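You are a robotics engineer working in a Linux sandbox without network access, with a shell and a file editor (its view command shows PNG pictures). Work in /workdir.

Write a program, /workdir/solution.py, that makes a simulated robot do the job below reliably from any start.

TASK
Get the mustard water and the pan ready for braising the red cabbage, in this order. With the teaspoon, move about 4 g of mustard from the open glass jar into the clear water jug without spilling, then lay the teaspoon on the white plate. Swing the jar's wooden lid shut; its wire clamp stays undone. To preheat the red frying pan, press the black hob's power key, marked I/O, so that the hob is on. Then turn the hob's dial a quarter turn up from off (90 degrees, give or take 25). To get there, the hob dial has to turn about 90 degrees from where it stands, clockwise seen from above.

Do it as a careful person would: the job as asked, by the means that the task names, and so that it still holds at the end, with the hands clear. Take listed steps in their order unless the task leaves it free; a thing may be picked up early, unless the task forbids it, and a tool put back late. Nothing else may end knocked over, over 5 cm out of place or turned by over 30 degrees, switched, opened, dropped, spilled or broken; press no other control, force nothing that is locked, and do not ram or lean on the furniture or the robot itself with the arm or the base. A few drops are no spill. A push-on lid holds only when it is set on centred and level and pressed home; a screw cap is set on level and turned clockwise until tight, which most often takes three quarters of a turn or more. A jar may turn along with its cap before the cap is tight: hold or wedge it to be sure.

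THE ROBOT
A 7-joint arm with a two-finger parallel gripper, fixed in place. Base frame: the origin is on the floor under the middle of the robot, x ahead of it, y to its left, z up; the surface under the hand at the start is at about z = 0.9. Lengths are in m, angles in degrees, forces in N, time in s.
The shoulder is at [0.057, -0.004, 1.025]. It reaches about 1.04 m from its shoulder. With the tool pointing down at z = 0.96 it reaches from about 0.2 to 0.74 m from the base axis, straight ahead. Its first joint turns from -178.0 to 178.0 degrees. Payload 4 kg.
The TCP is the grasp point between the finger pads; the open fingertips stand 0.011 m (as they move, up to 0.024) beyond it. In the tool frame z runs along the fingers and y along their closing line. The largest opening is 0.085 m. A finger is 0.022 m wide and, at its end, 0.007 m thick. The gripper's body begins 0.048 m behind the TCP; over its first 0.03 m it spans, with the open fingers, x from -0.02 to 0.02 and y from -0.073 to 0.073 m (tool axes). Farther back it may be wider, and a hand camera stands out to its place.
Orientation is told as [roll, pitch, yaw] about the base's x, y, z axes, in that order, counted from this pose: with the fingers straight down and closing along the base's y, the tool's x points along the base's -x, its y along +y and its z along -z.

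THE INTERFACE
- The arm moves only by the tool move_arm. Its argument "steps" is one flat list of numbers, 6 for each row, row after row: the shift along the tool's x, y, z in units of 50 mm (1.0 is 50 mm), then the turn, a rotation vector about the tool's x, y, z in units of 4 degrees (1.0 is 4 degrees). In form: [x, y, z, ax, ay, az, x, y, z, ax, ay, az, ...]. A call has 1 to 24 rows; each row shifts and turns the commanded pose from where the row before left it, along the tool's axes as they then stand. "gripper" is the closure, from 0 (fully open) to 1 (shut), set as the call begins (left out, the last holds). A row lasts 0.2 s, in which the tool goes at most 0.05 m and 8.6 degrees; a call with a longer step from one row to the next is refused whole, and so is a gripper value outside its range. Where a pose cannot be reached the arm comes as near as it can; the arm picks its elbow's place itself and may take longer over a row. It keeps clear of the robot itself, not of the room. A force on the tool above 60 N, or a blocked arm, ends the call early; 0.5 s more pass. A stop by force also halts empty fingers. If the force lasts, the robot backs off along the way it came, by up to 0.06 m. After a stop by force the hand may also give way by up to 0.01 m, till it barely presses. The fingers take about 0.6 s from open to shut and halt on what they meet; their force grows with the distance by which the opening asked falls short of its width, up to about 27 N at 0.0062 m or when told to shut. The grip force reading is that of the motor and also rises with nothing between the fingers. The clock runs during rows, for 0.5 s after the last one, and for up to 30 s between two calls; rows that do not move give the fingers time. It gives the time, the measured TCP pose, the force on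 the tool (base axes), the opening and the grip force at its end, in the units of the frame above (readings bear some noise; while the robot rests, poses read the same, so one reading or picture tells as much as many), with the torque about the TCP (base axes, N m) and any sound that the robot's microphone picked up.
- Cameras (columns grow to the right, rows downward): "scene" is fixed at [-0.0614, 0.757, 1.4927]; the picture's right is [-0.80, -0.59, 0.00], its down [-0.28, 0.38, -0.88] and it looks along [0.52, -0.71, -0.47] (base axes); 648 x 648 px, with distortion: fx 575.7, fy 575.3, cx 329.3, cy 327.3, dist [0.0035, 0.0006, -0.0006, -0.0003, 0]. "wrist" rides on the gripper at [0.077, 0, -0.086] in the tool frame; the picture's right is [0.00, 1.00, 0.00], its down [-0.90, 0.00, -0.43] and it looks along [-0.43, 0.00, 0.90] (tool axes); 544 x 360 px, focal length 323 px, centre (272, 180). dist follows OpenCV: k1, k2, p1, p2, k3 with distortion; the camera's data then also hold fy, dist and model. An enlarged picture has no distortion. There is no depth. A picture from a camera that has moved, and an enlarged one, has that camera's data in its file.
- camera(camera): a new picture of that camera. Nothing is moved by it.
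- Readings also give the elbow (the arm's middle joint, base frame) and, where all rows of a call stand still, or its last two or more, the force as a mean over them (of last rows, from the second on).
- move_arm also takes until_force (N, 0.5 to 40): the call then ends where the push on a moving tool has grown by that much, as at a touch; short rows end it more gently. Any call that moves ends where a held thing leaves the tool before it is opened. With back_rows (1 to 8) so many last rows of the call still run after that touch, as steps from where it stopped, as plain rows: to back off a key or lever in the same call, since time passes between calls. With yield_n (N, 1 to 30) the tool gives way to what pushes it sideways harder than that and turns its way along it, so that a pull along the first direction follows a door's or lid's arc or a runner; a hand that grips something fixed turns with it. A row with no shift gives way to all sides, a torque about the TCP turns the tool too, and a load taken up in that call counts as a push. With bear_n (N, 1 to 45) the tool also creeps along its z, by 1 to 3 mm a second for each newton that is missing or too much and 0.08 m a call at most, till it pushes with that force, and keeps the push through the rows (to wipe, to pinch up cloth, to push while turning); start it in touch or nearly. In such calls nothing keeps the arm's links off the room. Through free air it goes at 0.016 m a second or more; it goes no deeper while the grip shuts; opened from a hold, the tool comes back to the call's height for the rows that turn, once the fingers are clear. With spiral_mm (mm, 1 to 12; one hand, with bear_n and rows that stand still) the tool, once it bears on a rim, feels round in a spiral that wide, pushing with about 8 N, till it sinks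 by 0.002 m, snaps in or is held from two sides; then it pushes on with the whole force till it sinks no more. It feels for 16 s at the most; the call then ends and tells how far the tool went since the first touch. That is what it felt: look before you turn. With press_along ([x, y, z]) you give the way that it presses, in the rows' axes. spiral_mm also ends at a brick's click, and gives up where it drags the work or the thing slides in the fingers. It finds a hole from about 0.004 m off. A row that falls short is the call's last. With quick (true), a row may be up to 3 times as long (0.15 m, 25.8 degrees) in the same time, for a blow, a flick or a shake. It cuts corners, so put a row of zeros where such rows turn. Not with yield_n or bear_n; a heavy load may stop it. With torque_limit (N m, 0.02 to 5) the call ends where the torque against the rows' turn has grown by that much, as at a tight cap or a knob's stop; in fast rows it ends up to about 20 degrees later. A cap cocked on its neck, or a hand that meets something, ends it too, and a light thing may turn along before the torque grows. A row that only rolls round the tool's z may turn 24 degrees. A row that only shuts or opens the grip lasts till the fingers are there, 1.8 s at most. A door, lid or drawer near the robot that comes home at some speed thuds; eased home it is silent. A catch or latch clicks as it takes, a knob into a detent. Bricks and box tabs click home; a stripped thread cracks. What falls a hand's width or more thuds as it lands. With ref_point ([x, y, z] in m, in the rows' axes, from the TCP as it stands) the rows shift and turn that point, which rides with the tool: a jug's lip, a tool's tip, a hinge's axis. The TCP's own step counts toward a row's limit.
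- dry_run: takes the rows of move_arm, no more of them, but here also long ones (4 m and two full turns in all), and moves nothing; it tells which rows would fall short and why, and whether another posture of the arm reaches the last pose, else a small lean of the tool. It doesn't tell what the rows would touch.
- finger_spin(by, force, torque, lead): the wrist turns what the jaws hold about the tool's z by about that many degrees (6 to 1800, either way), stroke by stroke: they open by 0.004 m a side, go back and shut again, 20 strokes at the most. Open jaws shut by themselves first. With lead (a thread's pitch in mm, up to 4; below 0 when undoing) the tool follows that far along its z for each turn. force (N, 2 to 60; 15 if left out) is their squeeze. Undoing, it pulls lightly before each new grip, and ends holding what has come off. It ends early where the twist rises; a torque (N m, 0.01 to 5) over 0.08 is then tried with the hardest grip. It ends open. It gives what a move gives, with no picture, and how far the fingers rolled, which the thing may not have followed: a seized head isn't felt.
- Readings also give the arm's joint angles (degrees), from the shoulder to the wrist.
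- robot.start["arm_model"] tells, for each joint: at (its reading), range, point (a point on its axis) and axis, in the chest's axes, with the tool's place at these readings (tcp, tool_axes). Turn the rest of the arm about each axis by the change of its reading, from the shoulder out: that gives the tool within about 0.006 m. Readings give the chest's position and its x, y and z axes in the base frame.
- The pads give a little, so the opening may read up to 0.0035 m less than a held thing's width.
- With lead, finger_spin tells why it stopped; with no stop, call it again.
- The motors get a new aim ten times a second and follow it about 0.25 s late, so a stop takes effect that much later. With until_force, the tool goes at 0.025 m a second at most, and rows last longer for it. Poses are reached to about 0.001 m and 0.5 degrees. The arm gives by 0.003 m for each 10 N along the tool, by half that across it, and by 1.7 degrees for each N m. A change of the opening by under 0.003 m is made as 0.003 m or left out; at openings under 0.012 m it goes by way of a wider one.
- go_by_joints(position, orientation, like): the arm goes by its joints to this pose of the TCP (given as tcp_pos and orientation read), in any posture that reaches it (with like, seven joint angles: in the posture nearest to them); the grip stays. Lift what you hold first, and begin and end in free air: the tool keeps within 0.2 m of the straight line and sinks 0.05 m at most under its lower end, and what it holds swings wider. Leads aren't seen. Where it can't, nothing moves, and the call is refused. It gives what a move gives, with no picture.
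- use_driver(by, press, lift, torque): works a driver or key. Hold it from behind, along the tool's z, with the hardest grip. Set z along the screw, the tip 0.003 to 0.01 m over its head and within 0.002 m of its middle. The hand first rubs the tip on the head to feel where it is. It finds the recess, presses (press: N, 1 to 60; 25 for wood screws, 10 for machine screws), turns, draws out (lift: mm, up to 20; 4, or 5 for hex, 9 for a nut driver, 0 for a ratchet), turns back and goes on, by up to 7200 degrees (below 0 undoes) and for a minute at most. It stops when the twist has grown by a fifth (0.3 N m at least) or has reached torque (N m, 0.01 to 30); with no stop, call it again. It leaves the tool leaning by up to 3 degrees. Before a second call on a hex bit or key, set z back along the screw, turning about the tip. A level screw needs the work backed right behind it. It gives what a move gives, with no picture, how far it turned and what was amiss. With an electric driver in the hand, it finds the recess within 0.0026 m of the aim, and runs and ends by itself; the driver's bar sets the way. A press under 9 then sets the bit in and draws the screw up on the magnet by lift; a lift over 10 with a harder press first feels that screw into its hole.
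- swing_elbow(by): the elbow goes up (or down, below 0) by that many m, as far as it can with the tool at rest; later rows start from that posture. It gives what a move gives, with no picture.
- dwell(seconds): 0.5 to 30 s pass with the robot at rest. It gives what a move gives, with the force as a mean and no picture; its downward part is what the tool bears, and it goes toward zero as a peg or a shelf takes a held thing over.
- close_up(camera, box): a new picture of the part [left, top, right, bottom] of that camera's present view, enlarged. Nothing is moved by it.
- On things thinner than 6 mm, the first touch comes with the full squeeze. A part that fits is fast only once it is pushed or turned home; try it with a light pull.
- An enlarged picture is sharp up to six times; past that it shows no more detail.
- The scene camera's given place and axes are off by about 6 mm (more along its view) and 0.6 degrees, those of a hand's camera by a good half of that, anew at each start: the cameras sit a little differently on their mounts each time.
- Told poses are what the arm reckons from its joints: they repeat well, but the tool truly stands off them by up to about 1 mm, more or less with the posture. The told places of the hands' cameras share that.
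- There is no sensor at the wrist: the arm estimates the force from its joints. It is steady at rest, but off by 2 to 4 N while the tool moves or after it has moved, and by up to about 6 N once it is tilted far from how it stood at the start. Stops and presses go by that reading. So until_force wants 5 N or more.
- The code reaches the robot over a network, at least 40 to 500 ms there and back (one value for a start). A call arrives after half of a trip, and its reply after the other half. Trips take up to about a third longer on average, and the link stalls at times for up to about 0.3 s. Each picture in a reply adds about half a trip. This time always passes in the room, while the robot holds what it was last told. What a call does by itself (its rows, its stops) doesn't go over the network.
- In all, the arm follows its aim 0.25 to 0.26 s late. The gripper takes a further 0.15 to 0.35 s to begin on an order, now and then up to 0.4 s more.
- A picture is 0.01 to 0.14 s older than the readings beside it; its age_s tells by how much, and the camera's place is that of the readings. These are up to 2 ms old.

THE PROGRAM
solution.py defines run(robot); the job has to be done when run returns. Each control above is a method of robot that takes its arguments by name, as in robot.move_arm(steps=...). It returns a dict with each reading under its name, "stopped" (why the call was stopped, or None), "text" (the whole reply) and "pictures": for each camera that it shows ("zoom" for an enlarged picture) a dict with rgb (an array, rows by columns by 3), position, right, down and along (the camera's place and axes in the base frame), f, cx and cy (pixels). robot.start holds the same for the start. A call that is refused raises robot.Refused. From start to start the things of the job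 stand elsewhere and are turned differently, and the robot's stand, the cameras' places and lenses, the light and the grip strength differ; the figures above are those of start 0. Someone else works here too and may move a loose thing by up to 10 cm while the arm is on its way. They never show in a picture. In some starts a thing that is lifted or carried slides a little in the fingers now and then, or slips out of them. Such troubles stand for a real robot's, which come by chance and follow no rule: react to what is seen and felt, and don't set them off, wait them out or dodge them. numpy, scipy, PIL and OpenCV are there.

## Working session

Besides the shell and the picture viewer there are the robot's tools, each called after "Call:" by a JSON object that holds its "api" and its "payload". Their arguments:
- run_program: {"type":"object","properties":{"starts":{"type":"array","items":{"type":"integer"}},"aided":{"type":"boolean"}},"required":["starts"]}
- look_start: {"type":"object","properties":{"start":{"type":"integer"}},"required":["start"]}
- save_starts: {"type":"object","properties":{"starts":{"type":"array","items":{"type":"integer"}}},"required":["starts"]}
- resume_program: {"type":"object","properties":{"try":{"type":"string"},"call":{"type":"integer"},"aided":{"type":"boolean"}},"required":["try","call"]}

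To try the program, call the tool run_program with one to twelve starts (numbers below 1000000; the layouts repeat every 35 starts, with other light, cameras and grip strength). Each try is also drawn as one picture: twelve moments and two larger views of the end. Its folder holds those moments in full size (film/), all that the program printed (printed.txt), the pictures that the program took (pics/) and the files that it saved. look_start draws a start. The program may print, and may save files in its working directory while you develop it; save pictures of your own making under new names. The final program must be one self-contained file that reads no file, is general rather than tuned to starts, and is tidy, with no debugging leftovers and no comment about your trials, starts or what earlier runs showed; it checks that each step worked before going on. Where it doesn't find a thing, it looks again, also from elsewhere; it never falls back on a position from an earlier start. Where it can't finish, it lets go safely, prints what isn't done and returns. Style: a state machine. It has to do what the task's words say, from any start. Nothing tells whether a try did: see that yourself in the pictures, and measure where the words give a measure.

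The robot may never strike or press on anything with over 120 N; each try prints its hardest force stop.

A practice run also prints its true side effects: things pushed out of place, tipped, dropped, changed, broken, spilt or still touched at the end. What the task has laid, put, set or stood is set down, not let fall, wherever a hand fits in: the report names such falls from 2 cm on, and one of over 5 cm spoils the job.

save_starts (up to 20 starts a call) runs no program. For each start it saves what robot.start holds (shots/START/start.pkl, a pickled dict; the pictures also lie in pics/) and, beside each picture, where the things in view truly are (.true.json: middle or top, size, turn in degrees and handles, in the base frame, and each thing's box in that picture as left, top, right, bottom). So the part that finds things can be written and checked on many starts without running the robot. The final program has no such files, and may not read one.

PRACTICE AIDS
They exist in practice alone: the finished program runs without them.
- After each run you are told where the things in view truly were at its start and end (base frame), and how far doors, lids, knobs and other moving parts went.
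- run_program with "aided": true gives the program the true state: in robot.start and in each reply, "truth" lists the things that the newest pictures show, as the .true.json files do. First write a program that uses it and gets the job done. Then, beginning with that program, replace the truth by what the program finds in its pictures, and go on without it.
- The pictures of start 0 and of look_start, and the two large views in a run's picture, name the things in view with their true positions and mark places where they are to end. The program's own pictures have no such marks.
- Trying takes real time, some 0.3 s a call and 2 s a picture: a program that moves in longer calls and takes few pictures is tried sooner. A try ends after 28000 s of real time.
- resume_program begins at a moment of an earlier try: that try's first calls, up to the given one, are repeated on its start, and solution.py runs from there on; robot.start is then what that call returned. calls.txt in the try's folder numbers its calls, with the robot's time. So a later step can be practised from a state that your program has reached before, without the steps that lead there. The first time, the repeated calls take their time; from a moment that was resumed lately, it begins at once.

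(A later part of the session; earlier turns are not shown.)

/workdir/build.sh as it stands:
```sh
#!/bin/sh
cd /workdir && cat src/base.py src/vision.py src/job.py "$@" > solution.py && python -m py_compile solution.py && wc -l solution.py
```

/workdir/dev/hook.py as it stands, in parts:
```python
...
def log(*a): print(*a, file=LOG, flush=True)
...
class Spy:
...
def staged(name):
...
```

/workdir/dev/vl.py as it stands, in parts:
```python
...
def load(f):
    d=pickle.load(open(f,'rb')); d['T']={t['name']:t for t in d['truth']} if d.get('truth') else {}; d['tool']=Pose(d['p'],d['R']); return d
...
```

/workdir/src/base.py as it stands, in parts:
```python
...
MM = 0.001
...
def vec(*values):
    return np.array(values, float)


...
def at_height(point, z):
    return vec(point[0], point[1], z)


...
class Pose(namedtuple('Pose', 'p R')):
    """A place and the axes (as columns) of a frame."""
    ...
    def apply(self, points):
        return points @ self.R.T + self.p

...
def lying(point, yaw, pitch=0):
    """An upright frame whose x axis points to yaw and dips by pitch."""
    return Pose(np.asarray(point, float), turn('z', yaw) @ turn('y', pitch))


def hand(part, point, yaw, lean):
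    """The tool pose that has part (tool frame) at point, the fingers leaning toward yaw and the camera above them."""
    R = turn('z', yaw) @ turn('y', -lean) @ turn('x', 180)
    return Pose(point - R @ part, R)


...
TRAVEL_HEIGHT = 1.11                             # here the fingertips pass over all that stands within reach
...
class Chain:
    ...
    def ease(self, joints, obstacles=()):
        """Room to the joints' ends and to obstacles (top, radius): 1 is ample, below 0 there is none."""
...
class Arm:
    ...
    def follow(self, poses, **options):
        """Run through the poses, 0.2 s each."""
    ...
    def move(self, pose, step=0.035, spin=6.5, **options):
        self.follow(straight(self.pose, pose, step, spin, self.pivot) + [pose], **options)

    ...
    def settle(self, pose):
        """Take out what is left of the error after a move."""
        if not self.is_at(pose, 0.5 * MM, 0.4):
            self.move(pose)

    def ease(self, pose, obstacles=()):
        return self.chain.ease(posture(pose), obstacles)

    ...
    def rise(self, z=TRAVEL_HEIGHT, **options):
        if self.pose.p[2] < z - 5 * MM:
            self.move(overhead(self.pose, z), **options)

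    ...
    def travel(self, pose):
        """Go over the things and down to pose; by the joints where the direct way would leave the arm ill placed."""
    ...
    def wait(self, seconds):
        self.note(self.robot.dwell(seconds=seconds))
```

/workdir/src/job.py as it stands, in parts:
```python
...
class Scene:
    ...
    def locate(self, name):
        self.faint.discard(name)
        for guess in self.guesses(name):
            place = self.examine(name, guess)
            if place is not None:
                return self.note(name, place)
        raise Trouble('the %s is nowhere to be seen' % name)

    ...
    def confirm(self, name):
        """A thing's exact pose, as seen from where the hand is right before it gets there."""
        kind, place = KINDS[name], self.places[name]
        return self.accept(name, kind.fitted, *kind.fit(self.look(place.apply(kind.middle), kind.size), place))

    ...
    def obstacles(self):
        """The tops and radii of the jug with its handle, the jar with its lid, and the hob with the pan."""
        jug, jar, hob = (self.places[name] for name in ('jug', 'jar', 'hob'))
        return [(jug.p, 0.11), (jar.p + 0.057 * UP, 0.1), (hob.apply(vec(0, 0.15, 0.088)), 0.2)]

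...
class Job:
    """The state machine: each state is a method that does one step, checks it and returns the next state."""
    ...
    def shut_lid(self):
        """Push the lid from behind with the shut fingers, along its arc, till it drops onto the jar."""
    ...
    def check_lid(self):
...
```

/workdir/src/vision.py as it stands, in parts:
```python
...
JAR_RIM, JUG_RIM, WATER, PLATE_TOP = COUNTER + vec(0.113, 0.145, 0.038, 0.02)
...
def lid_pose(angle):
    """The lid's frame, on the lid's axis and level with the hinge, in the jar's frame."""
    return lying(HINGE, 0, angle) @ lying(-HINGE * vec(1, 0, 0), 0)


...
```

```bash
cd /workdir && sed -n 420,900p src/job.py
```

```text
    def way_into_jug(self, start, yaw):
        poses = [start]
        for over, pitch in WAY_DOWN:
            station = self.holding(lying(self.scene.places['jug'].p + over * MM * UP, yaw, pitch))
            poses += straight(poses[-1], station, 0.014, 5, self.arm.pivot)
        return poses[1:]

    def plan_pour(self, start, joints, sides=(1, -1)):
        """How much at ease the arm is from start till the teaspoon is tipped into the jug, and the yaw for that."""
        options = []
        for aside in (side * angle for side in sides for angle in (40, 55, 70, 85, 100)):
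            yaw = bearing(self.scene.places['jug'].p) + aside
            way = self.way_to_jug(start, yaw)
            ease = self.arm.ease_along(way[::2] + self.way_into_jug(way[-1], yaw), joints)
            options.append((min(ease, 0.8) - abs(abs(aside) - 70) / 500, yaw))
        return max(options)

    def plan_scoop(self, jar):
        """How much at ease the arm is from the jar to the jug, and the teaspoon's yaw: between hinge and clamp."""
        chain, options = self.arm.chain, []
        for aside in 20, 30, 10, -20, -30, 45, -45, 60, -60:
            yaw = bearing(jar.p) + aside
            if 45 < abs(wrap(yaw - jar.yaw)) < 135:
                way = [self.in_jar(jar, yaw, *OVER_JAR), self.in_jar(jar, yaw, *DIPPED), *self.way_out_of_jar(jar, yaw)]
                postures = chain.track(posture(way[0]), way)
                ease = min(chain.ease(joints, self.scene.obstacles()[:1]) for joints in postures)
                options.append((min(ease, self.plan_pour(way[-1], postures[-1], [np.sign(aside)])[0]), yaw))
                if options[-1][0] > 0.6:
                    break
        return max(options)

    # -- states

    def look_around(self):
        scene = self.scene
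        self.arm.grip(0.0, rows=1)
        views = scene.survey(*ROUNDS[0])
        for name, kind in KINDS.items():
            score, place = scene.spot(name, views, WORKTOP)
            if score > 0.7 * kind.spotted:
                scene.places[name] = place
            elif name not in scene.places:
                scene.locate(name)
        scene.locate('jug')
        scene.locate('jar')
        return self.take_spoon

    def take_spoon(self):
        arm, scene = self.arm, self.scene
        spoon = scene.locate('teaspoon')
        if 'mustard' not in self.todo and apart(spoon.apply(SPOON_MIDDLE), scene.places['plate'].p) < 0.05:
            return self.check_plate
        if arm.ease(self.scoop_grip(spoon), scene.obstacles()) < 0.3:
            return self.turn_spoon
        arm.travel(self.scoop_grip(spoon).shifted(0.04 * UP))
        spoon, rest = scene.confirm_spoon()
        if rest != 'level':
            return self.flip_spoon if rest == 'overturned' else self.level_spoon
        self.pinch(self.scoop_grip(spoon))
        arm.hold = arm.pose.inverse() @ spoon
        arm.lift(0.04)
        self.check_hold()
        return self.reach_jar if 'mustard' in self.todo else self.lay_spoon

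    def turn_spoon(self):
        """The teaspoon lies badly for scooping: pick it up from above and lay it down with its bowl ahead."""
        arm, scene = self.arm, self.scene
        spoon = scene.places['teaspoon']
        grip, goal = self.plan_turn(spoon)
        arm.travel((spoon @ grip).shifted(0.035 * UP))
        spoon, _ = scene.confirm_spoon()
        self.pinch(spoon @ grip)
        arm.hold = arm.pose.inverse() @ spoon
        arm.lift(0.015, step=0.01)
        for poses in way_of_turn(arm.pose, self.holding(goal).shifted(0.015 * UP), 0.02, 6.5):
            arm.follow(poses + poses[-1:])
        self.set_down(goal)
        return self.take_spoon

    def flip_spoon(self):
        """The teaspoon lies overturned: take it by its end and lay it down the right way up."""
        arm, spoon = self.arm, self.scene.places['teaspoon']
        arm.move(end_grip(spoon).shifted(0.04 * UP))
        self.pinch(end_grip(spoon))
        arm.hold = arm.pose.inverse() @ spoon
        arm.follow(self.plan_flip(spoon))
        self.let_go(spoon)
        return self.take_spoon

    def level_spoon(self):
        """The teaspoon lies rolled and would twist in the fingers: a touch on its flat end rights it."""
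        arm, spoon = self.arm, self.scene.places['teaspoon']
        arm.move(end_grip(spoon).shifted(0.04 * UP), gripper=1.0)
        arm.move(end_grip(spoon).shifted(0.014 * UP), step=0.01)
        arm.touch(-0.016 * UP)
        arm.lift(0.02, step=0.005)
        arm.rise(gripper=0.0)
        return self.take_spoon

    def put_spoon_back(self):
        """Lay the teaspoon where it was taken from, to grip it anew; it may hang lower than it did."""
        spoon = self.scene.places['teaspoon']
        self.bring(self.holding(spoon.shifted(0.08 * UP)))
        self.set_down(spoon, 0.08)
        return self.take_spoon

    def reach_jar(self):
        arm, scene = self.arm, self.scene
        jar = scene.recall('jar')
        ease, self.yaw = self.plan_scoop(jar)
        over = self.in_jar(jar, self.yaw, *OVER_JAR)
        self.bring(overhead(over, over.p[2] + 0.05))
        self.check_hold()
        if ease < -0.6 or arm.hold.inverse().apply(LOWER_CORNER)[0] > -SHORTEST_HOLD:
            return self.put_spoon_back
        scene.confirm('jar')
        return self.scoop

    def scoop(self):
        """Dip the bowl and weigh up what it holds; a wrong amount runs back into the jar with the next dip."""
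        arm, scene = self.arm, self.scene
        arm.move(self.in_jar(scene.places['jar'], self.yaw, *OVER_JAR), step=0.015)
        self.check_hold()
        jar = scene.confirm('jar')
        arm.settle(self.in_jar(jar, self.yaw, *OVER_JAR))
        arm.move(self.in_jar(jar, self.yaw, *DIPPED), step=0.006)
        arm.wait(2.5)
        arm.follow(self.way_out_of_jar(jar, self.yaw))
        arm.wait(1)
        self.check_load()
        if abs(self.grams - GRAMS) < 0.4 + 0.07 * self.visits[self.scoop]:
            return self.carry
        self.drain = np.clip(self.drain + 4 * np.clip(self.grams - GRAMS, -1, 1), 15, 38)
        return self.scoop

    def carry(self):
        """Bring the level teaspoon over the middle of the jug; if that does not show, look for it from either side."""
        arm, scene = self.arm, self.scene
        _, yaw = self.plan_pour(arm.pose, arm.joints)
        if 'jug' in scene.unsure:
            arm.follow(self.way_to_jug(arm.pose, yaw, vec(-0.07, 0.08 * (-1) ** self.visits[self.carry], 0.07)))
            scene.glance('jug')
            _, yaw = self.plan_pour(arm.pose, arm.joints)
        arm.follow(self.way_to_jug(arm.pose, yaw))
        self.check_hold()
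        jug = scene.confirm('jug')
        return self.pour if apart((arm.pose @ arm.hold).p, jug.p) < 0.012 else self.carry

    def pour(self):
        arm, jug = self.arm, self.scene.places['jug']
        yaw = (arm.pose @ arm.hold).yaw
        arm.follow(self.way_into_jug(arm.pose, yaw))
        for _ in range(3):
            arm.wait(3)
            self.check_load()
            if self.grams < TRACE:
                del self.todo['mustard']
                arm.move(self.holding(lying(jug.p + 0.065 * UP, yaw, 40)), step=0.015)
                return self.lay_spoon
        raise Trouble('the mustard does not leave the teaspoon')

    def lay_spoon(self):
        arm, scene = self.arm, self.scene

        def on(plate, yaw):
            return lying(at_height(plate.p, COUNTER + 0.016), yaw) @ lying(-SPOON_MIDDLE, 0)

        def plate_below():
            if scene.glance('plate') > 0.02:
                raise Trouble('the plate has been moved')
            return scene.places['plate']

        plate = scene.recall('plate')
        yaw = max(range(-180, 180, 10), key=lambda yaw: arm.ease(self.holding(on(plate, yaw)), scene.obstacles())
                  - abs(wrap(yaw - bearing(plate.p))) / 1000)
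        arm.travel(self.holding(lying(at_height(plate.p, TRAVEL_HEIGHT), yaw, 35)))
        self.check_hold()
        arm.move(self.holding(on(plate_below(), yaw).shifted(0.045 * UP)), step=0.02)
        self.check_hold()
        self.set_down(on(plate_below(), yaw))
        return self.check_plate

    def check_plate(self):
        plate = self.scene.locate('plate')
        try:
            spoon = self.scene.confirm('teaspoon')
        except Trouble:
            spoon = self.scene.locate('teaspoon')
        if apart(spoon.apply(SPOON_MIDDLE), plate.p) > 0.05:
            return self.take_spoon
        del self.todo['teaspoon']
        return self.shut_lid

    def shut_lid(self):
        """Push the lid from behind with the shut fingers, along its arc, till it drops onto the jar."""
        arm, scene = self.arm, self.scene

        def behind(jar, side, angle):
            point = (jar @ lid_pose(angle)).apply(HINGE * vec(1, 0, 0) + vec(-0.05, 0, 0.038))
            return hand(vec(0, 0, 0.018), point, jar.yaw + 140 * side, 50)

        jar = scene.locate('jar')
        side = max((1, -1), key=lambda side: min(arm.ease(behind(jar, side, angle)) for angle in (142, 25)))
        outside = behind(jar, side, 142).shifted(0.04 * jar.R[:, 0])
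        arm.travel(Pose(at_height(outside.p, TRAVEL_HEIGHT), outside.R))
        jar = scene.confirm('jar')
        arm.move(behind(jar, side, 142).shifted(0.04 * jar.R[:, 0]), step=0.02, gripper=1.0)
        arm.move(behind(jar, side, 142), step=0.01)
        arm.follow([behind(jar, side, angle) for angle in range(137, 24, -4)])
        arm.rise(gripper=0.0)
        return self.check_lid

    def check_lid(self):
        jar = self.scene.places['jar']
        self.scene.hover(jar.p, KINDS['jar'].distance)
        view = self.scene.look(jar.p, KINDS['jar'].size)
        score, jar = fit_shut_lid(view, jar)
        if score < 0.32 or mustard_shows(view, jar) > 0.3:
            return self.shut_lid
        del self.todo['lid']
        return self.check_hob

    def check_hob(self):
        """Read the display and the dial, and go on with what is missing."""
        scene = self.scene
        panel = scene.locate('hob')
        if not display_lit(scene.look(panel.p, 0.08), panel):
            return self.press_key
        self.todo.pop('key', None)
        self.dial = dial_angle(scene.look(panel.apply(DIAL), 0.08), panel)
        if self.dial is None:
            raise Trouble("the dial's pointer does not show")
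        if abs(self.dial - 90) > 15:
            return self.turn_dial
        del self.todo['dial']
        return None

    def press_key(self):
        arm, scene = self.arm, self.scene

        def on_key(panel, lean):
            return hand(LOWER_CORNER if lean else FINGERTIP, panel.apply(KEY), bearing(panel.apply(KEY)), lean)

        panel = scene.places['hob']
        lean = max((0, 10, 20, 30), key=lambda lean: min(arm.ease(on_key(panel, lean).shifted(0.03 * UP)), 0.3))
        arm.travel(on_key(panel, lean).shifted(0.06 * UP))
        press = on_key(scene.confirm('hob'), lean)
        arm.move(press.shifted(0.012 * UP), step=0.015, gripper=1.0)
        arm.touch(-0.02 * UP)
        arm.lift(0.03, step=0.03)
        arm.rise(gripper=0.0)
        return self.check_hob

    def turn_dial(self):
        arm, scene = self.arm, self.scene
        by = 90 - (self.dial if abs(self.dial) > 12 else 0)

        def on_dial(panel, lean, share):
            point = panel.apply(DIAL) + 0.018 * UP
            return hand(vec(0, 0, 0.012), point, bearing(point) + by * (0.5 - share), lean)

        panel = scene.places['hob']
        lean = max(range(10, 45, 5),
                   key=lambda lean: min(arm.ease(on_dial(panel, lean, 0)), arm.ease(on_dial(panel, lean, 1)), 0.4))
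        arm.travel(on_dial(panel, lean, 0).shifted(0.04 * UP))
        panel = scene.confirm('hob')
        arm.grip(0.35, rows=1)
        arm.move(on_dial(panel, lean, 0), step=0.012)
        arm.grip(1.0)
        if arm.width < 0.02:
            raise Trouble('the fingers missed the dial')
        arm.follow([on_dial(panel, lean, share) for share in [*np.linspace(0, 1, 16)[1:], 1]])
        arm.grip(0.35)
        arm.lift(0.04)
        arm.rise(gripper=0.0)
        return self.check_hob


def run(robot):
    Job(robot).run()
```

```bash
cd /workdir && cat dev/cage.py; echo ------; cat dev/x_lidlook.py; echo ------; cat dev/hook.py; echo -----; cat dev/dish1.py; echo ----; cat dev/summ.py
```

```text
import sys; sys.path.insert(0,'/workdir')
from final_047 import *
np.set_printoptions(precision=1,suppress=True,linewidth=220)
PW=np.array([6.5,12,12.01,14,14.01,17,27,29.5]); PR=np.array([23.5,25,28,28,30.5,32,32,30])
def finger(gap,sign):
    x,y,z=np.meshgrid(np.linspace(-11,11,23),np.linspace(0,7,4),np.linspace(5,23,19))
    P=np.c_[x.ravel(),sign*(gap/2+y.ravel()),z.ravel()]
    keep=(abs(P[:,0])==11)|(P[:,2]==23)|(abs(P[:,1])==gap/2)
    return P[keep]*MM
TH=np.arange(0,150,1.0); INV=[lid_pose(t).inverse() for t in TH]
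def hits(P):
    out=[]
    for I in INV:
        q=I.apply(P)/MM
        out.append(((q[:,2]>6.5)&(q[:,2]<29.5)&(np.hypot(q[:,0],q[:,1])<np.interp(q[:,2],PW,PR))).any())
    return np.array(out)
def jar_room(P):
    q=P/MM; r=np.hypot(q[:,0],q[:,1])
    glass=np.where((r<29.5)&(q[:,2]<0),-np.minimum(29.5-r,-q[:,2]),np.hypot(np.maximum(r-29.5,0),np.maximum(q[:,2],0)))
    return min(glass.min(),(np.hypot(r-31,q[:,2]+13)-1.2).min())
def pose(th,gap,delta,lean,r,u=2,w=14,err=ORIGIN):
    return hand(vec(11,-gap/2,23)*MM,lid_pose(th).apply(vec(u,-r,w)*MM)+err*MM,90+delta,lean)
def span(h): return '%3d-%3d'%(TH[h].min(),TH[h].max()) if h.any() else '   -   '
if __name__=='__main__':
    t=pose(60,30,0,60,27.5); print('B x',t.apply(finger(30,-1))[:,0].mean(),'A x',t.apply(finger(30,1))[:,0].mean())
    for lean in (60,):
      for delta,gap in ((0,26),(10,28),(10,32),(20,32),(20,36)):
        print('lean',lean,'delta',delta,'gap',gap)
        for th in (125,118,110,100,80,60,50,40,25,10,0):
            row=[]
            for e in (0,-1.5,1.5):
                t=pose(th,gap,delta,lean,27.5,err=vec(0,e,0)); B,A=t.apply(finger(gap,-1)),t.apply(finger(gap,1))
                row.append('B %s A %s jar %4.1f %4.1f'%(span(hits(B)),span(hits(A)),jar_room(B),jar_room(A)))
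            print('  %3d'%th,' | '.join(row))
------

def run(robot):
    job = Job(Spy(robot)); arm, scene = job.arm, job.scene
    pics = [robot.camera(camera='wrist')['pictures']['wrist']['rgb']]
    scene.mount, scene.tint = MOUNT, counter_tint(pics)
    job.arm.robot.camera(camera='wrist')
    jar = true_pose('jar'); jar = lying(at_height(jar.p, JAR_RIM), jar.yaw)
    for aim, back, lean in ((vec(0.04, 0, 0.0), 0.09, 75),):
        p = jar.apply(aim + vec(0, -back, -0.01))
        arm.travel(hand(FINGERTIP, p + 0.02 * UP, jar.yaw + 90, lean))
        scene.shot(jar.apply(aim), 0.12)
        scene.shot(jar.apply(vec(0.08, 0, 0.012)), 0.08)
        scene.shot(jar.apply(vec(0.0, 0, 0.0)), 0.08)
------

# ---- development hook
import pickle, time, functools, traceback
np.set_printoptions(precision=4, suppress=True, linewidth=200)
LOG = open('log.txt', 'w'); TRUTH = {}; DEV = dict(n=0, state='', t=0, fresh=[])
def log(*a): print(*a, file=LOG, flush=True)
def learn(r):
    DEV['t'] = r.get('t', DEV['t']); DEV['fresh'] = [t['name'] for t in r.get('truth') or []]
    for t in r.get('truth') or []:
        old = TRUTH.get(t['name'])
        if old and apart(old['centre'], t['centre']) > 0.004 and t['name'] in ('clip-top mustard jar', 'water jug', 'side plate', 'glass hob', 'red frying pan', 'silicone turner', 'hot dog bun'): log('MOVED', t['name'], old['centre'], t['centre'], old.get('yaw'), t.get('yaw'))
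        TRUTH[t['name']] = t
class Spy:
    def __init__(s, robot): s.r = robot; s.start = robot.start; s.Refused = robot.Refused; learn(robot.start)
    def __getattr__(s, name):
        def call(**k):
            try: r = getattr(s.r, name)(**k)
            except s.Refused as e: log('  REFUSED', name, e); raise
            learn(r)
            if name not in ('camera', 'close_up'):
                log('    %s t %.1f' % (name[:4], r['t']), r['tcp_pos'], 'q', [int(q) for q in r['joint angles']], 'w', r['width'], 'F', r['force'], r['stopped'] or '', [l for l in r['text'].split('\n') if 'heard' in l or 'short' in l] or '')
            return r
        return call
def true_pose(fn):
    try:
        if 'spoon' in fn: t = TRUTH['teaspoon']; return lying(vec(*t['centre']), t['yaw'], t['tilt']) @ Pose(vec(0.0475, 0, 0.0026), np.eye(3))
        if 'jug' in fn: t = TRUTH['water jug']; return lying(vec(*t['centre']) - 0.0148 * heading(t['yaw']), 0)
        if 'plate' in fn: return lying(vec(*TRUTH['side plate']['centre']), 0)
        if 'panel' in fn: k = vec(*TRUTH['hob power key']['centre']); d = vec(*TRUTH['hob dial']['pivot']); return lying((k + d) / 2, angle_of(d - k))
        return lying(vec(*TRUTH['clip-top mustard jar']['centre']), angle_of(TRUTH['wooden jar lid']['axis']) - 90)
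    except KeyError: return None
def spied(name):
    f = globals()[name]
    def g(*a):
        t0 = time.process_time(); r = f(*a); dt = time.process_time() - t0
        if isinstance(r, tuple):
            P = a[1] @ r[1] if name == 'fit_held_spoon' else r[1]; Q = true_pose(name)
            err = 'err %s %.1f' % (((P.p - Q.p) * 1000).round(1)[:3 if 'held' in name else 2], wrap(P.yaw - Q.yaw)) if Q else ''
            extra = 'hold %s pitch %.1f corner %.1f' % ((r[1].p * 1000).round(1), -np.degrees(np.arcsin(P.R[2, 0])), r[1].inverse().apply(LOWER_CORNER)[0] * 1000) if 'held' in name else ''
            log('  %s %.2f' % (name, r[0]), P.p.round(4), '%.1f' % P.yaw, err, extra, '(%.1fs)' % dt)
        else: log('  %s' % name, r)
        return r
    globals()[name] = g
for _n in 'spot_spoon spot_jar spot_jug fit_jug spot_plate spot_panel fit_spoon fit_held_spoon fit_jar find_open_lid fit_shut_lid fit_panel mustard_in_bowl mustard_shows display_lit dial_angle'.split(): spied(_n)
for _k, _v in KINDS.items(): KINDS[_k] = _v._replace(spot=globals()[_v.spot.__name__], fit=_v.fit and globals()[_v.fit.__name__])
_rest = fit_rest
def fit_rest(view, spoon):
    r = _rest(view, spoon); d = spoon.p - view.eye.p; d /= np.linalg.norm(d)
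    log('  rest %s %.2f along %.2f tilt %s' % (r[2], r[0], d @ spoon.R[:, 0], TRUTH.get('teaspoon', {}).get('tilt'))); return r
_shot = Scene.shot
def shot(s, point=None, size=None):
    pic, tool, width = _shot(s, point, size); DEV['n'] += 1; name = '%02d_%s' % (DEV['n'], DEV['state'])
    pickle.dump(dict(pic=pic, p=tool.p, R=tool.R, truth=list(TRUTH.values()), fresh=DEV['fresh'], width=width, hold=s.arm.hold and tuple(s.arm.hold), mount=s.mount and tuple(s.mount), tint=s.tint), open(name + '.pkl', 'wb'))
    log('  pic', name, size or ''); return pic, tool, width
Scene.shot = shot
def staged(name):
    f = getattr(Job, name)
    @functools.wraps(f)
    def g(s, *a):
        if name != 'recover': DEV['state'] = name
        log('STATE', name, 't', DEV['t'])
        try: return f(s, *a)
        except Exception as e: log('TROUBLE', name, repr(e) if isinstance(e, s.troubles) else traceback.format_exc()); raise
    setattr(Job, name, g)
STATES = 'look_around take_spoon turn_spoon flip_spoon level_spoon put_spoon_back reach_jar scoop carry pour lay_spoon check_plate shut_lid check_lid check_hob press_key turn_dial recover give_up'.split()
for _n in STATES: staged(_n)
def run(robot):
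    Job(Spy(robot)).run(); log('END', DEV['t'], 'cpu', time.process_time())
-----
import glob,pickle,numpy as np,sys,re
def series(r):
    L=[]
    fs=sorted(glob.glob(r+'/[0-9]*_*.pkl'),key=lambda f:int(f.split('/')[-1].split('_')[0]))
    for f in fs:
        d=pickle.load(open(f,'rb')); T={t['name']:t for t in d.get('truth') or []}
        if 'little mustard dish' in d.get('fresh',[]): L.append((f.split('/')[-1][:-4],T))
    return L
if __name__=='__main__':
  for r in sorted(sum([glob.glob('/workdir/runs/%s*'%p) for p in sys.argv[1:]],[])):
    L=series(r)
    if not L: continue
    y=[int(T['little mustard dish']['yaw']) for _,T in L]; c=np.array([T['little mustard dish']['centre'] for _,T in L])
    j=np.array([T['clip-top mustard jar']['centre'] for _,T in L if 'clip-top mustard jar' in T])
    log=open(r+'/log.txt').read(); part=log[log.find('STATE shut_lid'):log.find('STATE check_hob')]
    out=[]; last=None
    for (n,_),a in zip(L,y):
        if a!=last: out.append('%s:%d'%(n[3:].lstrip('_'),a))
        last=a
    print(r[14:],'jar',j[0][:2],'moved %.0f'%(1000*np.linalg.norm(j[-1]-j[0])),'dish moved %.0f'%(1000*np.linalg.norm(c[-1]-c[0])),' '.join(out),re.findall(r'heard[^\]]*',part))
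----
import sys,glob,re,collections
for r in sorted(sum((glob.glob('/workdir/runs/'+a+'*') for a in sys.argv[1:]),[]),key=lambda r:(r[14:17],int(r.split('start')[1]))):
    L=open(r+'/log.txt').read().split('\n'); sc=collections.defaultdict(list); er=collections.defaultdict(float); st=[]; g=[]; extra=[]; F=0; cor=[]; gj=0
    for l in L:
        w=l.split()
        if not w: continue
        if w[0]=='STATE': st.append(w[1])
        elif w[0] in('TROUBLE','MOVED','REFUSED','Traceback') and not re.search('shred|dish|heap',l): extra.append(l.strip()[:140])
        elif w[0]=='mustard_in_bowl': g.append('%.1f'%float(w[1]))
        elif w[0]=='dial_angle': g.append('d'+w[1])
        elif w[0]=='go_b': gj+=1
        elif re.match('spot_|fit_|find_',w[0]):
            sc[w[0]].append(float(w[1])); m=re.search(r'err \[([^\]]*)\]',l)
            if m: er[w[0]]=max(er[w[0]],max(abs(float(x)) for x in m.group(1).split()))
            m=re.search(r'corner (\S+)',l)
            if m: cor.append(float(m.group(1)))
    ab=dict(look_around='L',take_spoon='T',turn_spoon='U',flip_spoon='F',level_spoon='V',put_spoon_back='B',reach_jar='R',scoop='S',carry='C',pour='P',lay_spoon='Y',check_plate='y',shut_lid='J',check_lid='j',check_hob='h',press_key='K',turn_dial='D',recover='!',give_up='X')
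    print(r[14:],''.join(ab.get(s,'?') for s in st),' '.join(g),'corner %.0f..%.0f'%(min(cor or [0]),max(cor or [0])),'joints',gj)
    print('   ',' '.join('%s %.2f%s'%(k.replace('spot_','s:').replace('fit_','f:').replace('find_','').replace('_spoon','').replace('_lid',''),min(v),'/%.0f'%er[k] if er[k] else '') for k,v in sc.items()))
    for e in extra: print('     ',e)
```

```bash
cd /workdir && grep -n -i "lid\|HINGE\|JAR" src/vision.py | head -80; ls runs | tail -30; cat runs/045_start735/calls.txt | sed -n 85,125p
```

```text
363:    """The teaspoon's pose in the tool frame; between the pads it may have slid and tipped."""
366:    guesses = [tool @ hold @ lying(pads + vec(slide * MM, 0, 0), 0) for slide in (0, -5, -10, 5)]
394:# --------------------------------------------------------------------------------------- the jar, the jug and the plate
396:JAR_RIM, JUG_RIM, WATER, PLATE_TOP = COUNTER + vec(0.113, 0.145, 0.038, 0.02)
397:HINGE = vec(0.0412, 0, -0.012)                   # in the jar's frame: origin in its mouth, x axis toward the hinge
398:LID_OPEN = 125
401:def spot_jar(views, area):
402:    plan = Plan(views, area, JAR_RIM - 0.008, 2 * MM, 0.04)
406:    return score, lying(at_height(mustard.p, JAR_RIM), 0)
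409:def fit_jar(view, jar):
410:    """The grey wire ring around the jar's neck stands out from the yellow inside and the cloth outside."""
411:    scale = view.focal / np.linalg.norm(jar.p - view.eye.p) * MM
420:    jar = jar.shifted(shifts[np.argmax(score(lambda points: jar.apply(points) + shifts[:, None, None]))])
421:    jar = refine(score, jar, (0.5, 0.5, 0, 0, 0, 0))
422:    return score(lambda points: jar.apply(points[None]))[0], jar
425:def lid_pose(angle):
426:    """The lid's frame, on the lid's axis and level with the hinge, in the jar's frame."""
427:    return lying(HINGE, 0, angle) @ lying(-HINGE * vec(1, 0, 0), 0)
430:def find_open_lid(view, jar):
431:    """The jar turned so that the rings of its open lid fit best, and how well they do."""
432:    rings = lid_pose(LID_OPEN).apply(np.array([circle(0.024, 0.006), circle(0.026, 0.010), circle(0.021, 0.012)]))
433:    jars = [lying(jar.p, yaw) for yaw in np.arange(0, 360, 0.5)]
434:    scores = outline_strength(view, np.array([turned.apply(rings) for turned in jars]))
435:    return scores.max(), jars[np.argmax(scores)]
438:def mustard_shows(view, jar):
439:    """The share of the jar's mouth in which mustard is seen."""
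440:    mouth = jar.p + np.array([circle(radius * MM, -0.008, 24) for radius in (6, 12, 18, 22)])
444:def fit_shut_lid(view, jar):
445:    return fit_outline(view, circle(0.032, 0.016)[None], jar, (3, 3, 0, 0, 0, 0), (1.5, 0.5))
047_start174007
047_start194238
047_start196401
047_start422792
047_start448997
047_start486927
047_start490285
047_start497723
047_start516512
047_start783102
047_start885311
047_start913469
048_start196401
049_start913469
050_start497723
051_start32
052_start30
053_start31
054_start33
055_start34
056_start174007
057_start194238
058_start422792
059_start448997
060_start486927
061_start490285
062_start516512
063_start783102
064_start885311
065_start735
85 205.5 s move_arm
86 207.7 s move_arm
87 209.3 s move_arm
88 211.3 s move_arm
89 212.9 s move_arm
90 221.2 s go_by_joints
91 222.4 s move_arm
92 222.7 s camera
93 223.2 s close_up
94 229.8 s move_arm
95 230.1 s camera
96 230.6 s close_up
97 232.0 s move_arm
98 237.5 s go_by_joints
99 238.9 s move_arm
100 239.2 s close_up
101 241.9 s move_arm
102 243.9 s move_arm
103 249.5 s move_arm
104 251.3 s move_arm
105 252.7 s move_arm
106 255.4 s move_arm
107 255.7 s close_up
108 257.1 s move_arm
109 261.0 s go_by_joints
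110 262.4 s move_arm
111 262.7 s camera
112 264.3 s close_up
113 267.1 s move_arm
114 267.4 s camera
115 269.4 s move_arm
116 272.1 s move_arm
117 273.4 s move_arm
118 275.0 s move_arm
119 277.3 s move_arm
120 277.6 s camera
121 279.1 s close_up
122 279.6 s close_up
123 282.7 s move_arm
124 283.0 s camera
125 284.9 s move_arm
```

```bash
cd /workdir && cp -r src dev/src_047 && python3 - <<'E'
import pickle,glob,numpy as np
np.set_printoptions(precision=7,suppress=True)
d=pickle.load(open('runs/045_start735/32_shut_lid.pkl','rb'))
print(repr(d['mount']),repr(d['tint']))
for t in d['truth']:
    print(t['name'],{k:v for k,v in t.items() if k in('centre','yaw','size','axis','pivot','angle','open')})
E
sed -n '/STATE shut_lid/,/STATE check_hob/p' runs/045_start735/log.txt; python3 dev/cage.py | sed -n '38,62p'
```

```text
(array([ 0.0796881,  0.0006916, -0.0911218]), array([[-0.0012643, -0.9044035, -0.4266763],
       [ 0.9999857,  0.0010734, -0.0052384],
       [ 0.0051956, -0.4266769,  0.9043892]])) array([141., 142., 138.])
teaspoon {'centre': [0.345, -0.196, 0.913], 'size': [0.14, 0.029, 0.014], 'yaw': 60.0}
clip-top mustard jar {'centre': [0.65, 0.351, 0.957], 'size': [0.084, 0.065, 0.112], 'yaw': -76.0}
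water jug {'centre': [0.329, 0.067, 0.972], 'size': [0.173, 0.12, 0.145], 'yaw': -115.0}
side plate {'centre': [0.344, -0.195, 0.91], 'size': [0.2, 0.197, 0.02], 'yaw': 3.0}
wooden jar lid {'centre': [0.67, 0.272, 1.022], 'axis': [0.97, 0.25, 0.0], 'pivot': [0.66, 0.311, 1.001]}
hob power key {'centre': [0.587, -0.145, 0.952], 'axis': [0.0, 0.0, -1.0]}
hob dial {'centre': [0.587, -0.335, 0.965], 'axis': [0.0, 0.0, -1.0], 'pivot': [0.587, -0.335, 0.953]}
wire clamp lever {'centre': [0.637, 0.401, 1.017], 'axis': [0.97, 0.25, 0.0], 'pivot': [0.64, 0.39, 1.001]}
wire clamp loop {'centre': [0.634, 0.413, 1.006], 'axis': [-0.97, -0.25, 0.0], 'pivot': [0.637, 0.401, 1.005]}
wire clamp bow {'centre': [0.63, 0.427, 1.007], 'axis': [-0.25, 0.96, 0.09]}
heap of mustard {'centre': [0.595, 0.294, 0.927]}
little mustard dish {'centre': [0.595, 0.293, 0.918], 'size': [0.06, 0.06, 0.035], 'yaw': -94.0}
frankfurter sausage {'centre': [0.65, 0.247, 0.927]}
hot dog bun {'centre': [0.656, 0.24, 0.931]}
burlap cloth {'centre': [0.664, 0.329, 0.901]}
silicone turner {'centre': [0.647, -0.015, 0.908], 'size': [0.325, 0.068, 0.016], 'yaw': 180.0}
glass hob {'centre': [0.735, -0.25, 0.926], 'size': [0.3, 0.37, 0.052], 'yaw': -90.0}
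red frying pan {'centre': [0.746, -0.339, 0.995], 'size': [0.447, 0.256, 0.086], 'yaw': -108.0}
STATE shut_lid t 222.4
    move t 229.8 [0.623, 0.3335, 1.1527] q [16, 32, -30, 51, 20, 74, -10] w 0.0853 F [0.7, 0.9, -1.8]  
  pic 31_shut_lid 
  spot_jar 0.75 [0.6504 0.3508 1.013 ] 0.0 err [ 0.4 -0.2] 75.5  (0.1s)
  pic 32_shut_lid 0.16
  fit_jar 0.85 [0.6506 0.3506 1.013 ] 0.0 err [ 0.6 -0.4] 75.5  (0.0s)
  find_open_lid 0.67 [0.6506 0.3506 1.013 ] -75.5 err [ 0.6 -0.4] 0.0  (0.1s)
    move t 232.0 [0.6231, 0.3334, 1.1608] q [17, 33, -30, 49, 20, 75, -10] w 0.0853 F [-0.5, 2.4, -1.1]  
    go_b t 237.5 [0.6808, 0.1989, 1.1598] q [-2, 29, -1, 66, -47, 67, 78] w 0.0853 F [-4.1, 2.3, -0.8]  
    move t 238.9 [0.6807, 0.1991, 1.1094] q [-3, 30, -1, 74, -51, 62, 85] w 0.0853 F [-2.7, 2.0, -1.7]  
  pic 33_shut_lid 0.16
  fit_jar 0.44 [0.6507 0.3504 1.013 ] -75.5 err [ 0.7 -0.6] 0.0  (0.0s)
    move t 241.9 [0.6808, 0.1982, 1.0142] q [-5, 36, -5, 83, -56, 52, 99] w 0.0 F [-1.8, 1.2, -2.6]  
    move t 243.9 [0.6711, 0.2372, 1.0138] q [-1, 34, -6, 85, -56, 47, 97] w 0.0 F [-2.6, 0.5, -3.2]  
    move t 249.5 [0.6527, 0.3069, 1.0743] q [7, 29, -4, 82, -53, 47, 83] w 0.0 F [-0.6, 0.4, -2.5]  
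    move t 251.3 [0.6476, 0.3255, 1.0681] q [9, 29, -4, 83, -53, 44, 83] w 0.0 F [-4.0, 1.0, -2.7]  ['heard: thud']
    move t 252.7 [0.6479, 0.3257, 1.1101] q [10, 27, -3, 78, -49, 49, 77] w 0.0853 F [-2.8, 3.3, -2.1]  
STATE check_lid t 252.7
    move t 255.4 [0.6226, 0.3339, 1.1524] q [42, 30, 24, 53, -15, 73, 7] w 0.0853 F [-0.9, 0.7, -1.2]  
  pic 34_check_lid 0.16
  fit_shut_lid 0.60 [0.65   0.3497 1.013 ] -75.5 err [ 0.  -1.3] -0.5  (0.1s)
  mustard_shows 0.0
STATE check_hob t 255.4
lean 60 delta 20 gap 32
  125 B  98-130 A 134-149 jar 46.9 78.0 | B 101-127 A 134-148 jar 47.5 78.2 | B  95-133 A 134-149 jar 46.3 77.7
  118 B  90-122 A 129-149 jar 45.3 75.6 | B  94-120 A 129-148 jar 45.9 75.8 | B  87-125 A 129-149 jar 44.8 75.4
  110 B  81-113 A 124-149 jar 43.3 72.5 | B  85-111 A 124-147 jar 44.0 72.8 | B  77-116 A 124-149 jar 42.7 72.3
  100 B  71-102 A 117-149 jar 40.2 68.1 | B  75-100 A 117-147 jar 40.9 68.4 | B  67-104 A 117-149 jar 39.5 67.8
   80 B  49- 82 A 100-141 jar 32.3 56.9 | B  55- 80 A 100-141 jar 33.2 57.3 | B  47- 83 A 100-142 jar 31.4 56.6
   60 B  31- 62 A  80-134 jar 23.4 43.9 | B  34- 61 A  80-130 jar 24.4 44.4 | B  29- 64 A  80-136 jar 22.3 43.5
   50 B  22- 52 A  63-125 jar 19.0 37.1 | B  25- 51 A  64-123 jar 20.1 37.7 | B  19- 54 A  63-128 jar 17.9 36.6
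   40 B  13- 42 A  48-113 jar 14.8 30.4 | B  16- 41 A  48-111 jar 16.0 31.0 | B  10- 44 A  47-115 jar 13.6 29.8
   25 B   0- 27 A  30- 95 jar  8.9 20.7 | B   2- 26 A  32- 94 jar 10.1 21.3 | B   0- 29 A  28- 96 jar  7.7 20.1
   10 B   0- 12 A  26- 68 jar  2.9 11.9 | B   0- 10 A  48- 62 jar  4.2 12.6 | B   0- 14 A  21- 72 jar  1.6 11.3
    0 B   0-  2 A    -    jar -0.5  6.9 | B   0-  0 A    -    jar  0.6  7.6 | B   0-  4 A    -    jar -1.5  6.3
lean 60 delta 20 gap 36
  125 B  98-130 A 137-146 jar 46.9 81.4 | B 101-127 A 137-143 jar 47.5 81.7 | B  95-133 A 136-148 jar 46.3 81.2
  118 B  90-122 A 132-147 jar 45.3 79.0 | B  94-120 A 132-144 jar 45.9 79.2 | B  87-125 A 132-149 jar 44.8 78.8
  110 B  81-113 A 127-149 jar 43.3 75.9 | B  85-111 A 127-146 jar 44.0 76.1 | B  77-116 A 127-149 jar 42.7 75.7
  100 B  71-102 A 120-149 jar 40.2 71.4 | B  75-100 A 120-147 jar 40.9 71.6 | B  67-104 A 120-149 jar 39.5 71.1
   80 B  49- 82 A 105-144 jar 32.3 60.1 | B  55- 80 A 105-144 jar 33.2 60.4 | B  47- 83 A 105-144 jar 31.4 59.7
   60 B  31- 62 A  86-140 jar 23.4 46.9 | B  34- 61 A  86-137 jar 24.4 47.3 | B  29- 64 A  86-140 jar 22.3 46.4
   50 B  22- 52 A  72-134 jar 19.0 40.0 | B  25- 51 A  72-131 jar 20.1 40.5 | B  19- 54 A  71-135 jar 17.9 39.5
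   40 B  13- 42 A  55-123 jar 14.8 33.1 | B  16- 41 A  55-120 jar 16.0 33.6 | B  10- 44 A  54-126 jar 13.6 32.6
   25 B   0- 27 A  35-103 jar  8.9 23.3 | B   2- 26 A  37-102 jar 10.1 23.9 | B   0- 29 A  33-104 jar  7.7 22.8
   10 B   0- 12 A  37- 80 jar  2.9 14.5 | B   0- 10 A  48- 77 jar  4.2 15.1 | B   0- 14 A  31- 83 jar  1.6 14.0
    0 B   0-  2 A    -    jar -0.5  9.6 | B   0-  0 A    -    jar  0.6 10.2 | B   0-  4 A    -    jar -1.5  9.1
```

```bash
cd /workdir && cat > dev/x_ease.py <<'E'

MOUNT = Pose(vec(0.0796881, 0.0006916, -0.0911218), np.array([[-0.0012643, -0.9044035, -0.4266763], [0.9999857, 0.0010734, -0.0052384], [0.0051956, -0.4266769, 0.9043892]]))
GAP = 0.034
def peek(job, tag):
    r = job.arm.robot.close_up(camera='wrist', box=[136, 150, 408, 330])
    lid = TRUTH.get('wooden jar lid'); c = vec(*lid['centre']) - vec(*lid['pivot'])
    log('PEEK', tag, 'lid', lid['centre'], 'elev %.1f' % np.degrees(np.arctan2(c[2], np.hypot(*c[:2]))), 'fresh' if 'wooden jar lid' in DEV['fresh'] else 'old', 'dish', TRUTH.get('little mustard dish', {}).get('yaw'), 'jar', TRUTH['clip-top mustard jar']['centre'])

def ease_lid(self):
    arm, scene = self.arm, self.scene
    def astride(jar, side, angle, aside=27.5):
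        point = (jar @ lid_pose(angle)).apply(vec(2, -side * aside, 14) * MM)
        return hand(vec(0.011, -side * GAP / 2, 0.023), point, jar.yaw + 110 * side, 60)
    jar = scene.locate('jar')
    eases = {side: [round(arm.ease(astride(jar, side, a, s), scene.obstacles()[:1]), 2) for a, s in ((116, 60), (60, 27.5), (0, 60))] for side in (1, -1)}
    log('eases', eases)
    side = max((1, -1), key=lambda side: min(eases[side]))
    outside = astride(jar, side, 116, 60)
    arm.travel(Pose(at_height(outside.p, TRAVEL_HEIGHT), outside.R))
    jar = scene.confirm('jar')
    arm.move(astride(jar, side, 116, 60), step=0.02, gripper=0.6)
    arm.move(astride(jar, side, 116), step=0.008)
    peek(self, 116)
    arm.follow([astride(jar, side, angle) for angle in range(112, 59, -4)])
    peek(self, 60)
    arm.follow([astride(jar, side, angle) for angle in range(58, 39, -2)])
    peek(self, 40)
    arm.follow([astride(jar, side, angle) for angle in range(38, 11, -2)])
    arm.settle(astride(jar, side, 12))
    peek(self, 12)
    arm.follow([astride(jar, side, angle, aside) for angle, aside in zip(np.linspace(11, 0, 12), np.linspace(27.5, 30, 12))])
    peek(self, 0)
    arm.move(astride(jar, side, -3, 33), step=0.001)
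    peek(self, -3)
    arm.move(astride(jar, side, -3, 60), step=0.008)
    arm.rise(gripper=0.0)
    return self.check_lid
Job.shut_lid = ease_lid; ease_lid.__name__ = 'shut_lid'; staged('shut_lid')

def run(robot):
    job = Job(Spy(robot)); arm, scene = job.arm, job.scene
    scene.mount, scene.tint = MOUNT, vec(141, 142, 138)
    scene.places.update(jar=lying(vec(0.6506, 0.3506, JAR_RIM), -75.5), jug=lying(vec(0.335, 0.080, JUG_RIM), 0), hob=lying(vec(0.587, -0.24, 0.952), -90))
    job.shut_lid(); job.check_lid()
    for _ in range(3):
        arm.wait(4); arm.robot.camera(camera='wrist'); log('dish', TRUTH.get('little mustard dish'), 'little mustard dish' in DEV['fresh'])
E
./build.sh dev/hook.py dev/x_ease.py
```

```text
1682 solution.py
```

Call:
{"api": "resume_program", "payload": {"try": "045_start735", "call": 95, "aided": true}}

```text
start 735: the program ran to its end; ended at 295 s after 33 calls; force stops 0; side effects: none; picture: runs/066_start735/film.png
truly, at the start (base frame, m): teaspoon middle [0.26, 0.294, 0.907], turned -101.0 degrees; clip-top mustard jar middle [0.65, 0.351, 0.957], turned -76.0 degrees; water jug middle [0.329, 0.067, 0.972], turned -115.0 degrees; side plate middle [0.344, -0.195, 0.91], turned 3.0 degrees; wooden jar lid middle [0.67, 0.272, 1.022], turned to 125.0 degrees (shut 0.0, open 125.0); hob power key middle [0.587, -0.145, 0.952], slid to -0.0 (shut 0.0, open 0.002); hob dial middle [0.587, -0.335, 0.965], turned to 0.0 degrees (shut 0.0, open 235.0); wire clamp lever middle [0.637, 0.401, 1.017], turned to 155.0 degrees (shut 0.0, open 155.0); wire clamp loop middle [0.634, 0.413, 1.006], turned to 235.0 degrees (shut 0.0, open 235.0); wire clamp bow middle [0.63, 0.427, 1.007], slid to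 -0.0 (shut 0.0, open 0.009); heap of mustard middle [0.595, 0.294, 0.927]; little mustard dish middle [0.595, 0.293, 0.918], turned -92.0 degrees; frankfurter sausage middle [0.65, 0.247, 0.927]; hot dog bun middle [0.656, 0.24, 0.931]; burlap cloth middle [0.664, 0.329, 0.901], its own corners [[0.467, 0.436, 0.901], [0.617, 0.109, 0.901], [0.862, 0.222, 0.901], [0.715, 0.55, 0.901]], 100% lying open
truly, at the end (base frame, m): teaspoon middle [0.345, -0.196, 0.913], turned 60.0 degrees; clip-top mustard jar middle [0.65, 0.354, 0.957], turned -79.0 degrees; water jug middle [0.329, 0.067, 0.972], turned -115.0 degrees; side plate middle [0.344, -0.195, 0.91], turned 3.0 degrees; wooden jar lid middle [0.65, 0.353, 1.021], turned to -0.0 degrees (shut 0.0, open 125.0); hob power key middle [0.587, -0.145, 0.952], slid to -0.0 (shut 0.0, open 0.002); hob dial middle [0.587, -0.335, 0.965], turned to 0.0 degrees (shut 0.0, open 235.0); wire clamp lever middle [0.64, 0.406, 1.016], turned to 151.7 degrees (shut 0.0, open 155.0); wire clamp loop middle [0.638, 0.417, 1.005], turned to 235.0 degrees (shut 0.0, open 235.0); wire clamp bow middle [0.635, 0.431, 1.005], slid to -0.0 (shut 0.0, open 0.009); heap of mustard middle [0.601, 0.313, 0.933]; little mustard dish middle [0.6, 0.313, 0.918], turned 110.0 degrees; hot dog bun middle [0.656, 0.24, 0.931]; frankfurter sausage middle [0.65, 0.247, 0.927]; burlap cloth middle [0.664, 0.329, 0.901], its own corners [[0.467, 0.436, 0.901], [0.617, 0.109, 0.901], [0.862, 0.222, 0.901], [0.715, 0.55, 0.901]], 100% lying open; silicone turner middle [0.647, -0.015, 0.908], turned 180.0 degrees
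truly, parts that move: wooden jar lid turns from 0 (shut) to 125 (open) degrees: 125 at the start, -0 to 125 on the way, -0 at the end; hob power key slides from 0 (shut) to 2 (open) mm: -0 at the start, -0 to -0 on the way, -0 at the end; hob dial turns from 0 (shut) to 235 (open) degrees: 0 at the start, 0 to 0 on the way, 0 at the end; wire clamp lever turns from 0 (shut) to 155 (open) degrees: 155 at the start, 151.7 to 155 on the way, 151.7 at the end; wire clamp loop turns from 0 (shut) to 235 (open) degrees: 235 at the start, 235 to 235 on the way, 235 at the end; wire clamp bow slides from 0 (shut) to 9 (open) mm: -0 at the start, -0 to -0 on the way, -0 at the end
```

```bash
cd /workdir && cp final_047.py solution.py; cat runs/066_start735/log.txt; ls runs/066_start735/pics
```

```text
STATE shut_lid t 230.1
    move t 231.6 [0.6226, 0.3335, 1.1527] q [16, 32, -30, 51, 20, 74, -10] w 0.0853 F [0.7, 0.7, -1.7]  
  pic 01_shut_lid 
  spot_jar 0.75 [0.6506 0.3506 1.013 ] 0.0 err [ 0.6 -0.4] 75.5  (0.0s)
  pic 02_shut_lid 0.16
  fit_jar 0.85 [0.65   0.3508 1.013 ] 0.0 err [ 0.  -0.2] 75.5  (0.0s)
  find_open_lid 0.67 [0.65   0.3508 1.013 ] -75.5 err [ 0.  -0.2] 0.0  (0.1s)
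eases {1: [np.float64(0.73), np.float64(0.75), np.float64(-0.03)], -1: [np.float64(-3.21), np.float64(-3.15), np.float64(-2.94)]}
    move t 233.8 [0.6229, 0.3337, 1.1602] q [17, 32, -30, 49, 20, 75, -9] w 0.0853 F [-0.2, 1.7, -0.2]  
    go_b t 239.3 [0.5982, 0.2388, 1.1603] q [8, 6, -6, 108, -66, 17, 75] w 0.0853 F [-3.1, 0.3, -1.9]  
    move t 240.9 [0.598, 0.2386, 1.1089] q [10, 9, -4, 114, -98, 15, 109] w 0.0853 F [-3.1, -0.2, -2.3]  
  pic 03_shut_lid 0.16
  fit_jar 0.58 [0.6506 0.3502 1.013 ] -75.5 err [ 0.6 -0.8] 0.0  (0.0s)
    move t 243.2 [0.5996, 0.238, 1.033] q [21, 17, 8, 122, -132, 26, 144] w 0.034 F [-4.2, 0.2, -2.0]  
    move t 244.9 [0.6303, 0.2463, 1.0315] q [20, 20, 7, 116, -129, 24, 140] w 0.034 F [-3.7, 1.5, -0.3]  
PEEK 116 lid [0.67, 0.272, 1.022] elev 27.5 fresh dish -94.0 jar [0.65, 0.351, 0.957]
    move t 249.0 [0.621, 0.2819, 1.0442] q [27, 19, 8, 115, -134, 20, 141] w 0.034 F [-3.3, 1.0, -1.5]  
PEEK 60 lid [0.665, 0.293, 1.042] elev 65.5 fresh dish -97.0 jar [0.65, 0.351, 0.957]
    move t 252.2 [0.6178, 0.2961, 1.0395] q [30, 20, 10, 115, -139, 20, 144] w 0.034 F [-2.7, 1.3, -1.3]  
PEEK 40 lid [0.658, 0.315, 1.046] elev 87.5 fresh dish 37.0 jar [0.65, 0.353, 0.957]
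    move t 256.3 [0.6139, 0.309, 1.0244] q [36, 22, 14, 116, -145, 23, 149] w 0.034 F [-2.8, 0.7, -0.8]  
    move t 257.5 [0.6141, 0.3087, 1.0254] q [34, 22, 11, 116, -145, 21, 149] w 0.034 F [-3.5, 0.5, -3.1]  
PEEK 12 lid [0.652, 0.344, 1.033] elev 45.4 fresh dish 121.0 jar [0.65, 0.354, 0.957]
    move t 261.2 [0.6104, 0.3124, 1.0171] q [38, 23, 16, 117, -145, 24, 147] w 0.034 F [-3.1, 1.6, -2.5]  
PEEK 0 lid [0.65, 0.352, 1.023] elev 28.9 fresh dish -140.0 jar [0.65, 0.353, 0.957]
    move t 263.4 [0.6081, 0.3127, 1.0145] q [39, 23, 17, 117, -146, 24, 148] w 0.034 F [-2.9, 1.1, -1.0]  ['heard: thud']
PEEK -3 lid [0.65, 0.352, 1.021] elev 26.7 fresh dish -161.0 jar [0.65, 0.353, 0.957]
    move t 265.6 [0.5806, 0.3056, 1.015] q [45, 20, 23, 122, -148, 26, 149] w 0.034 F [-1.7, 0.8, -2.1]  
    move t 267.4 [0.5812, 0.3048, 1.1097] q [24, 10, -3, 113, -119, 6, 124] w 0.0853 F [-1.8, 0.1, -1.6]  
STATE check_lid t 267.4
    move t 269.9 [0.5806, 0.3048, 1.1597] q [-25, 16, -65, 105, -118, -12, 129] w 0.0853 F [-3.2, -0.8, -2.4]  
    go_b t 277.3 [0.6228, 0.3336, 1.1598] q [31, 30, 1, 50, -1, 73, 0] w 0.0853 F [-2.3, 1.4, -1.4]  
    move t 278.5 [0.6224, 0.3334, 1.1525] q [31, 29, 1, 52, -1, 72, 0] w 0.0853 F [-0.6, 2.8, -1.3]  
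  pic 04_check_lid 0.16
  fit_shut_lid 0.66 [0.6502 0.3529 1.013 ] -75.5 err [ 0.2 -1.1] 3.5  (0.1s)
  mustard_shows 0.0
    dwel t 283.8 [0.6224, 0.3334, 1.1524] q [31, 29, 1, 52, -1, 72, 0] w 0.0853 F [-0.7, 2.7, -1.3]  
dish {'name': 'little mustard dish', 'centre': [0.6, 0.313, 0.918], 'size': [0.06, 0.06, 0.035], 'yaw': 110.0, 'tilt': 0, 'foot_top_z': [0.901, 0.936]} True
    dwel t 289.1 [0.6224, 0.3334, 1.1524] q [31, 29, 1, 52, -1, 72, 0] w 0.0853 F [-0.7, 2.7, -1.5]  
dish {'name': 'little mustard dish', 'centre': [0.6, 0.313, 0.918], 'size': [0.06, 0.06, 0.035], 'yaw': 110.0, 'tilt': 0, 'foot_top_z': [0.901, 0.936]} True
    dwel t 294.3 [0.6224, 0.3334, 1.1524] q [31, 29, 1, 52, -1, 72, 0] w 0.0853 F [-0.6, 2.6, -1.3]  
dish {'name': 'little mustard dish', 'centre': [0.6, 0.313, 0.918], 'size': [0.06, 0.06, 0.035], 'yaw': 110.0, 'tilt': 0, 'foot_top_z': [0.901, 0.936]} True
120_wrist.json
120_wrist.png
122_wrist.json
122_wrist.png
123_zoom.json
123_zoom.png
127_zoom.json
127_zoom.png
131_zoom.json
131_zoom.png
133_zoom.json
133_zoom.png
135_zoom.json
135_zoom.png
139_zoom.json
139_zoom.png
141_zoom.json
141_zoom.png
143_zoom.json
143_zoom.png
150_zoom.json
150_zoom.png
152_wrist.json
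152_wrist.png
155_wrist.json
155_wrist.png
157_wrist.json
157_wrist.png
```

```bash
cd /workdir && python3 - <<'E'
from PIL import Image
fs=['127','131','133','135','139','141','143','150']
ims=[Image.open('runs/066_start735/pics/%s_zoom.png'%f).convert('RGB') for f in fs]
w,h=ims[0].size; print([i.size for i in ims])
M=Image.new('RGB',(544*3,360*3))
for k,i in enumerate(ims): M.paste(i.resize((544,360)),(544*(k%3),360*(k//3)))
M.save('view/a.png')
E
```

```text
[(544, 360), (544, 360), (544, 360), (544, 360), (544, 360), (544, 360), (544, 360), (544, 360)]
```

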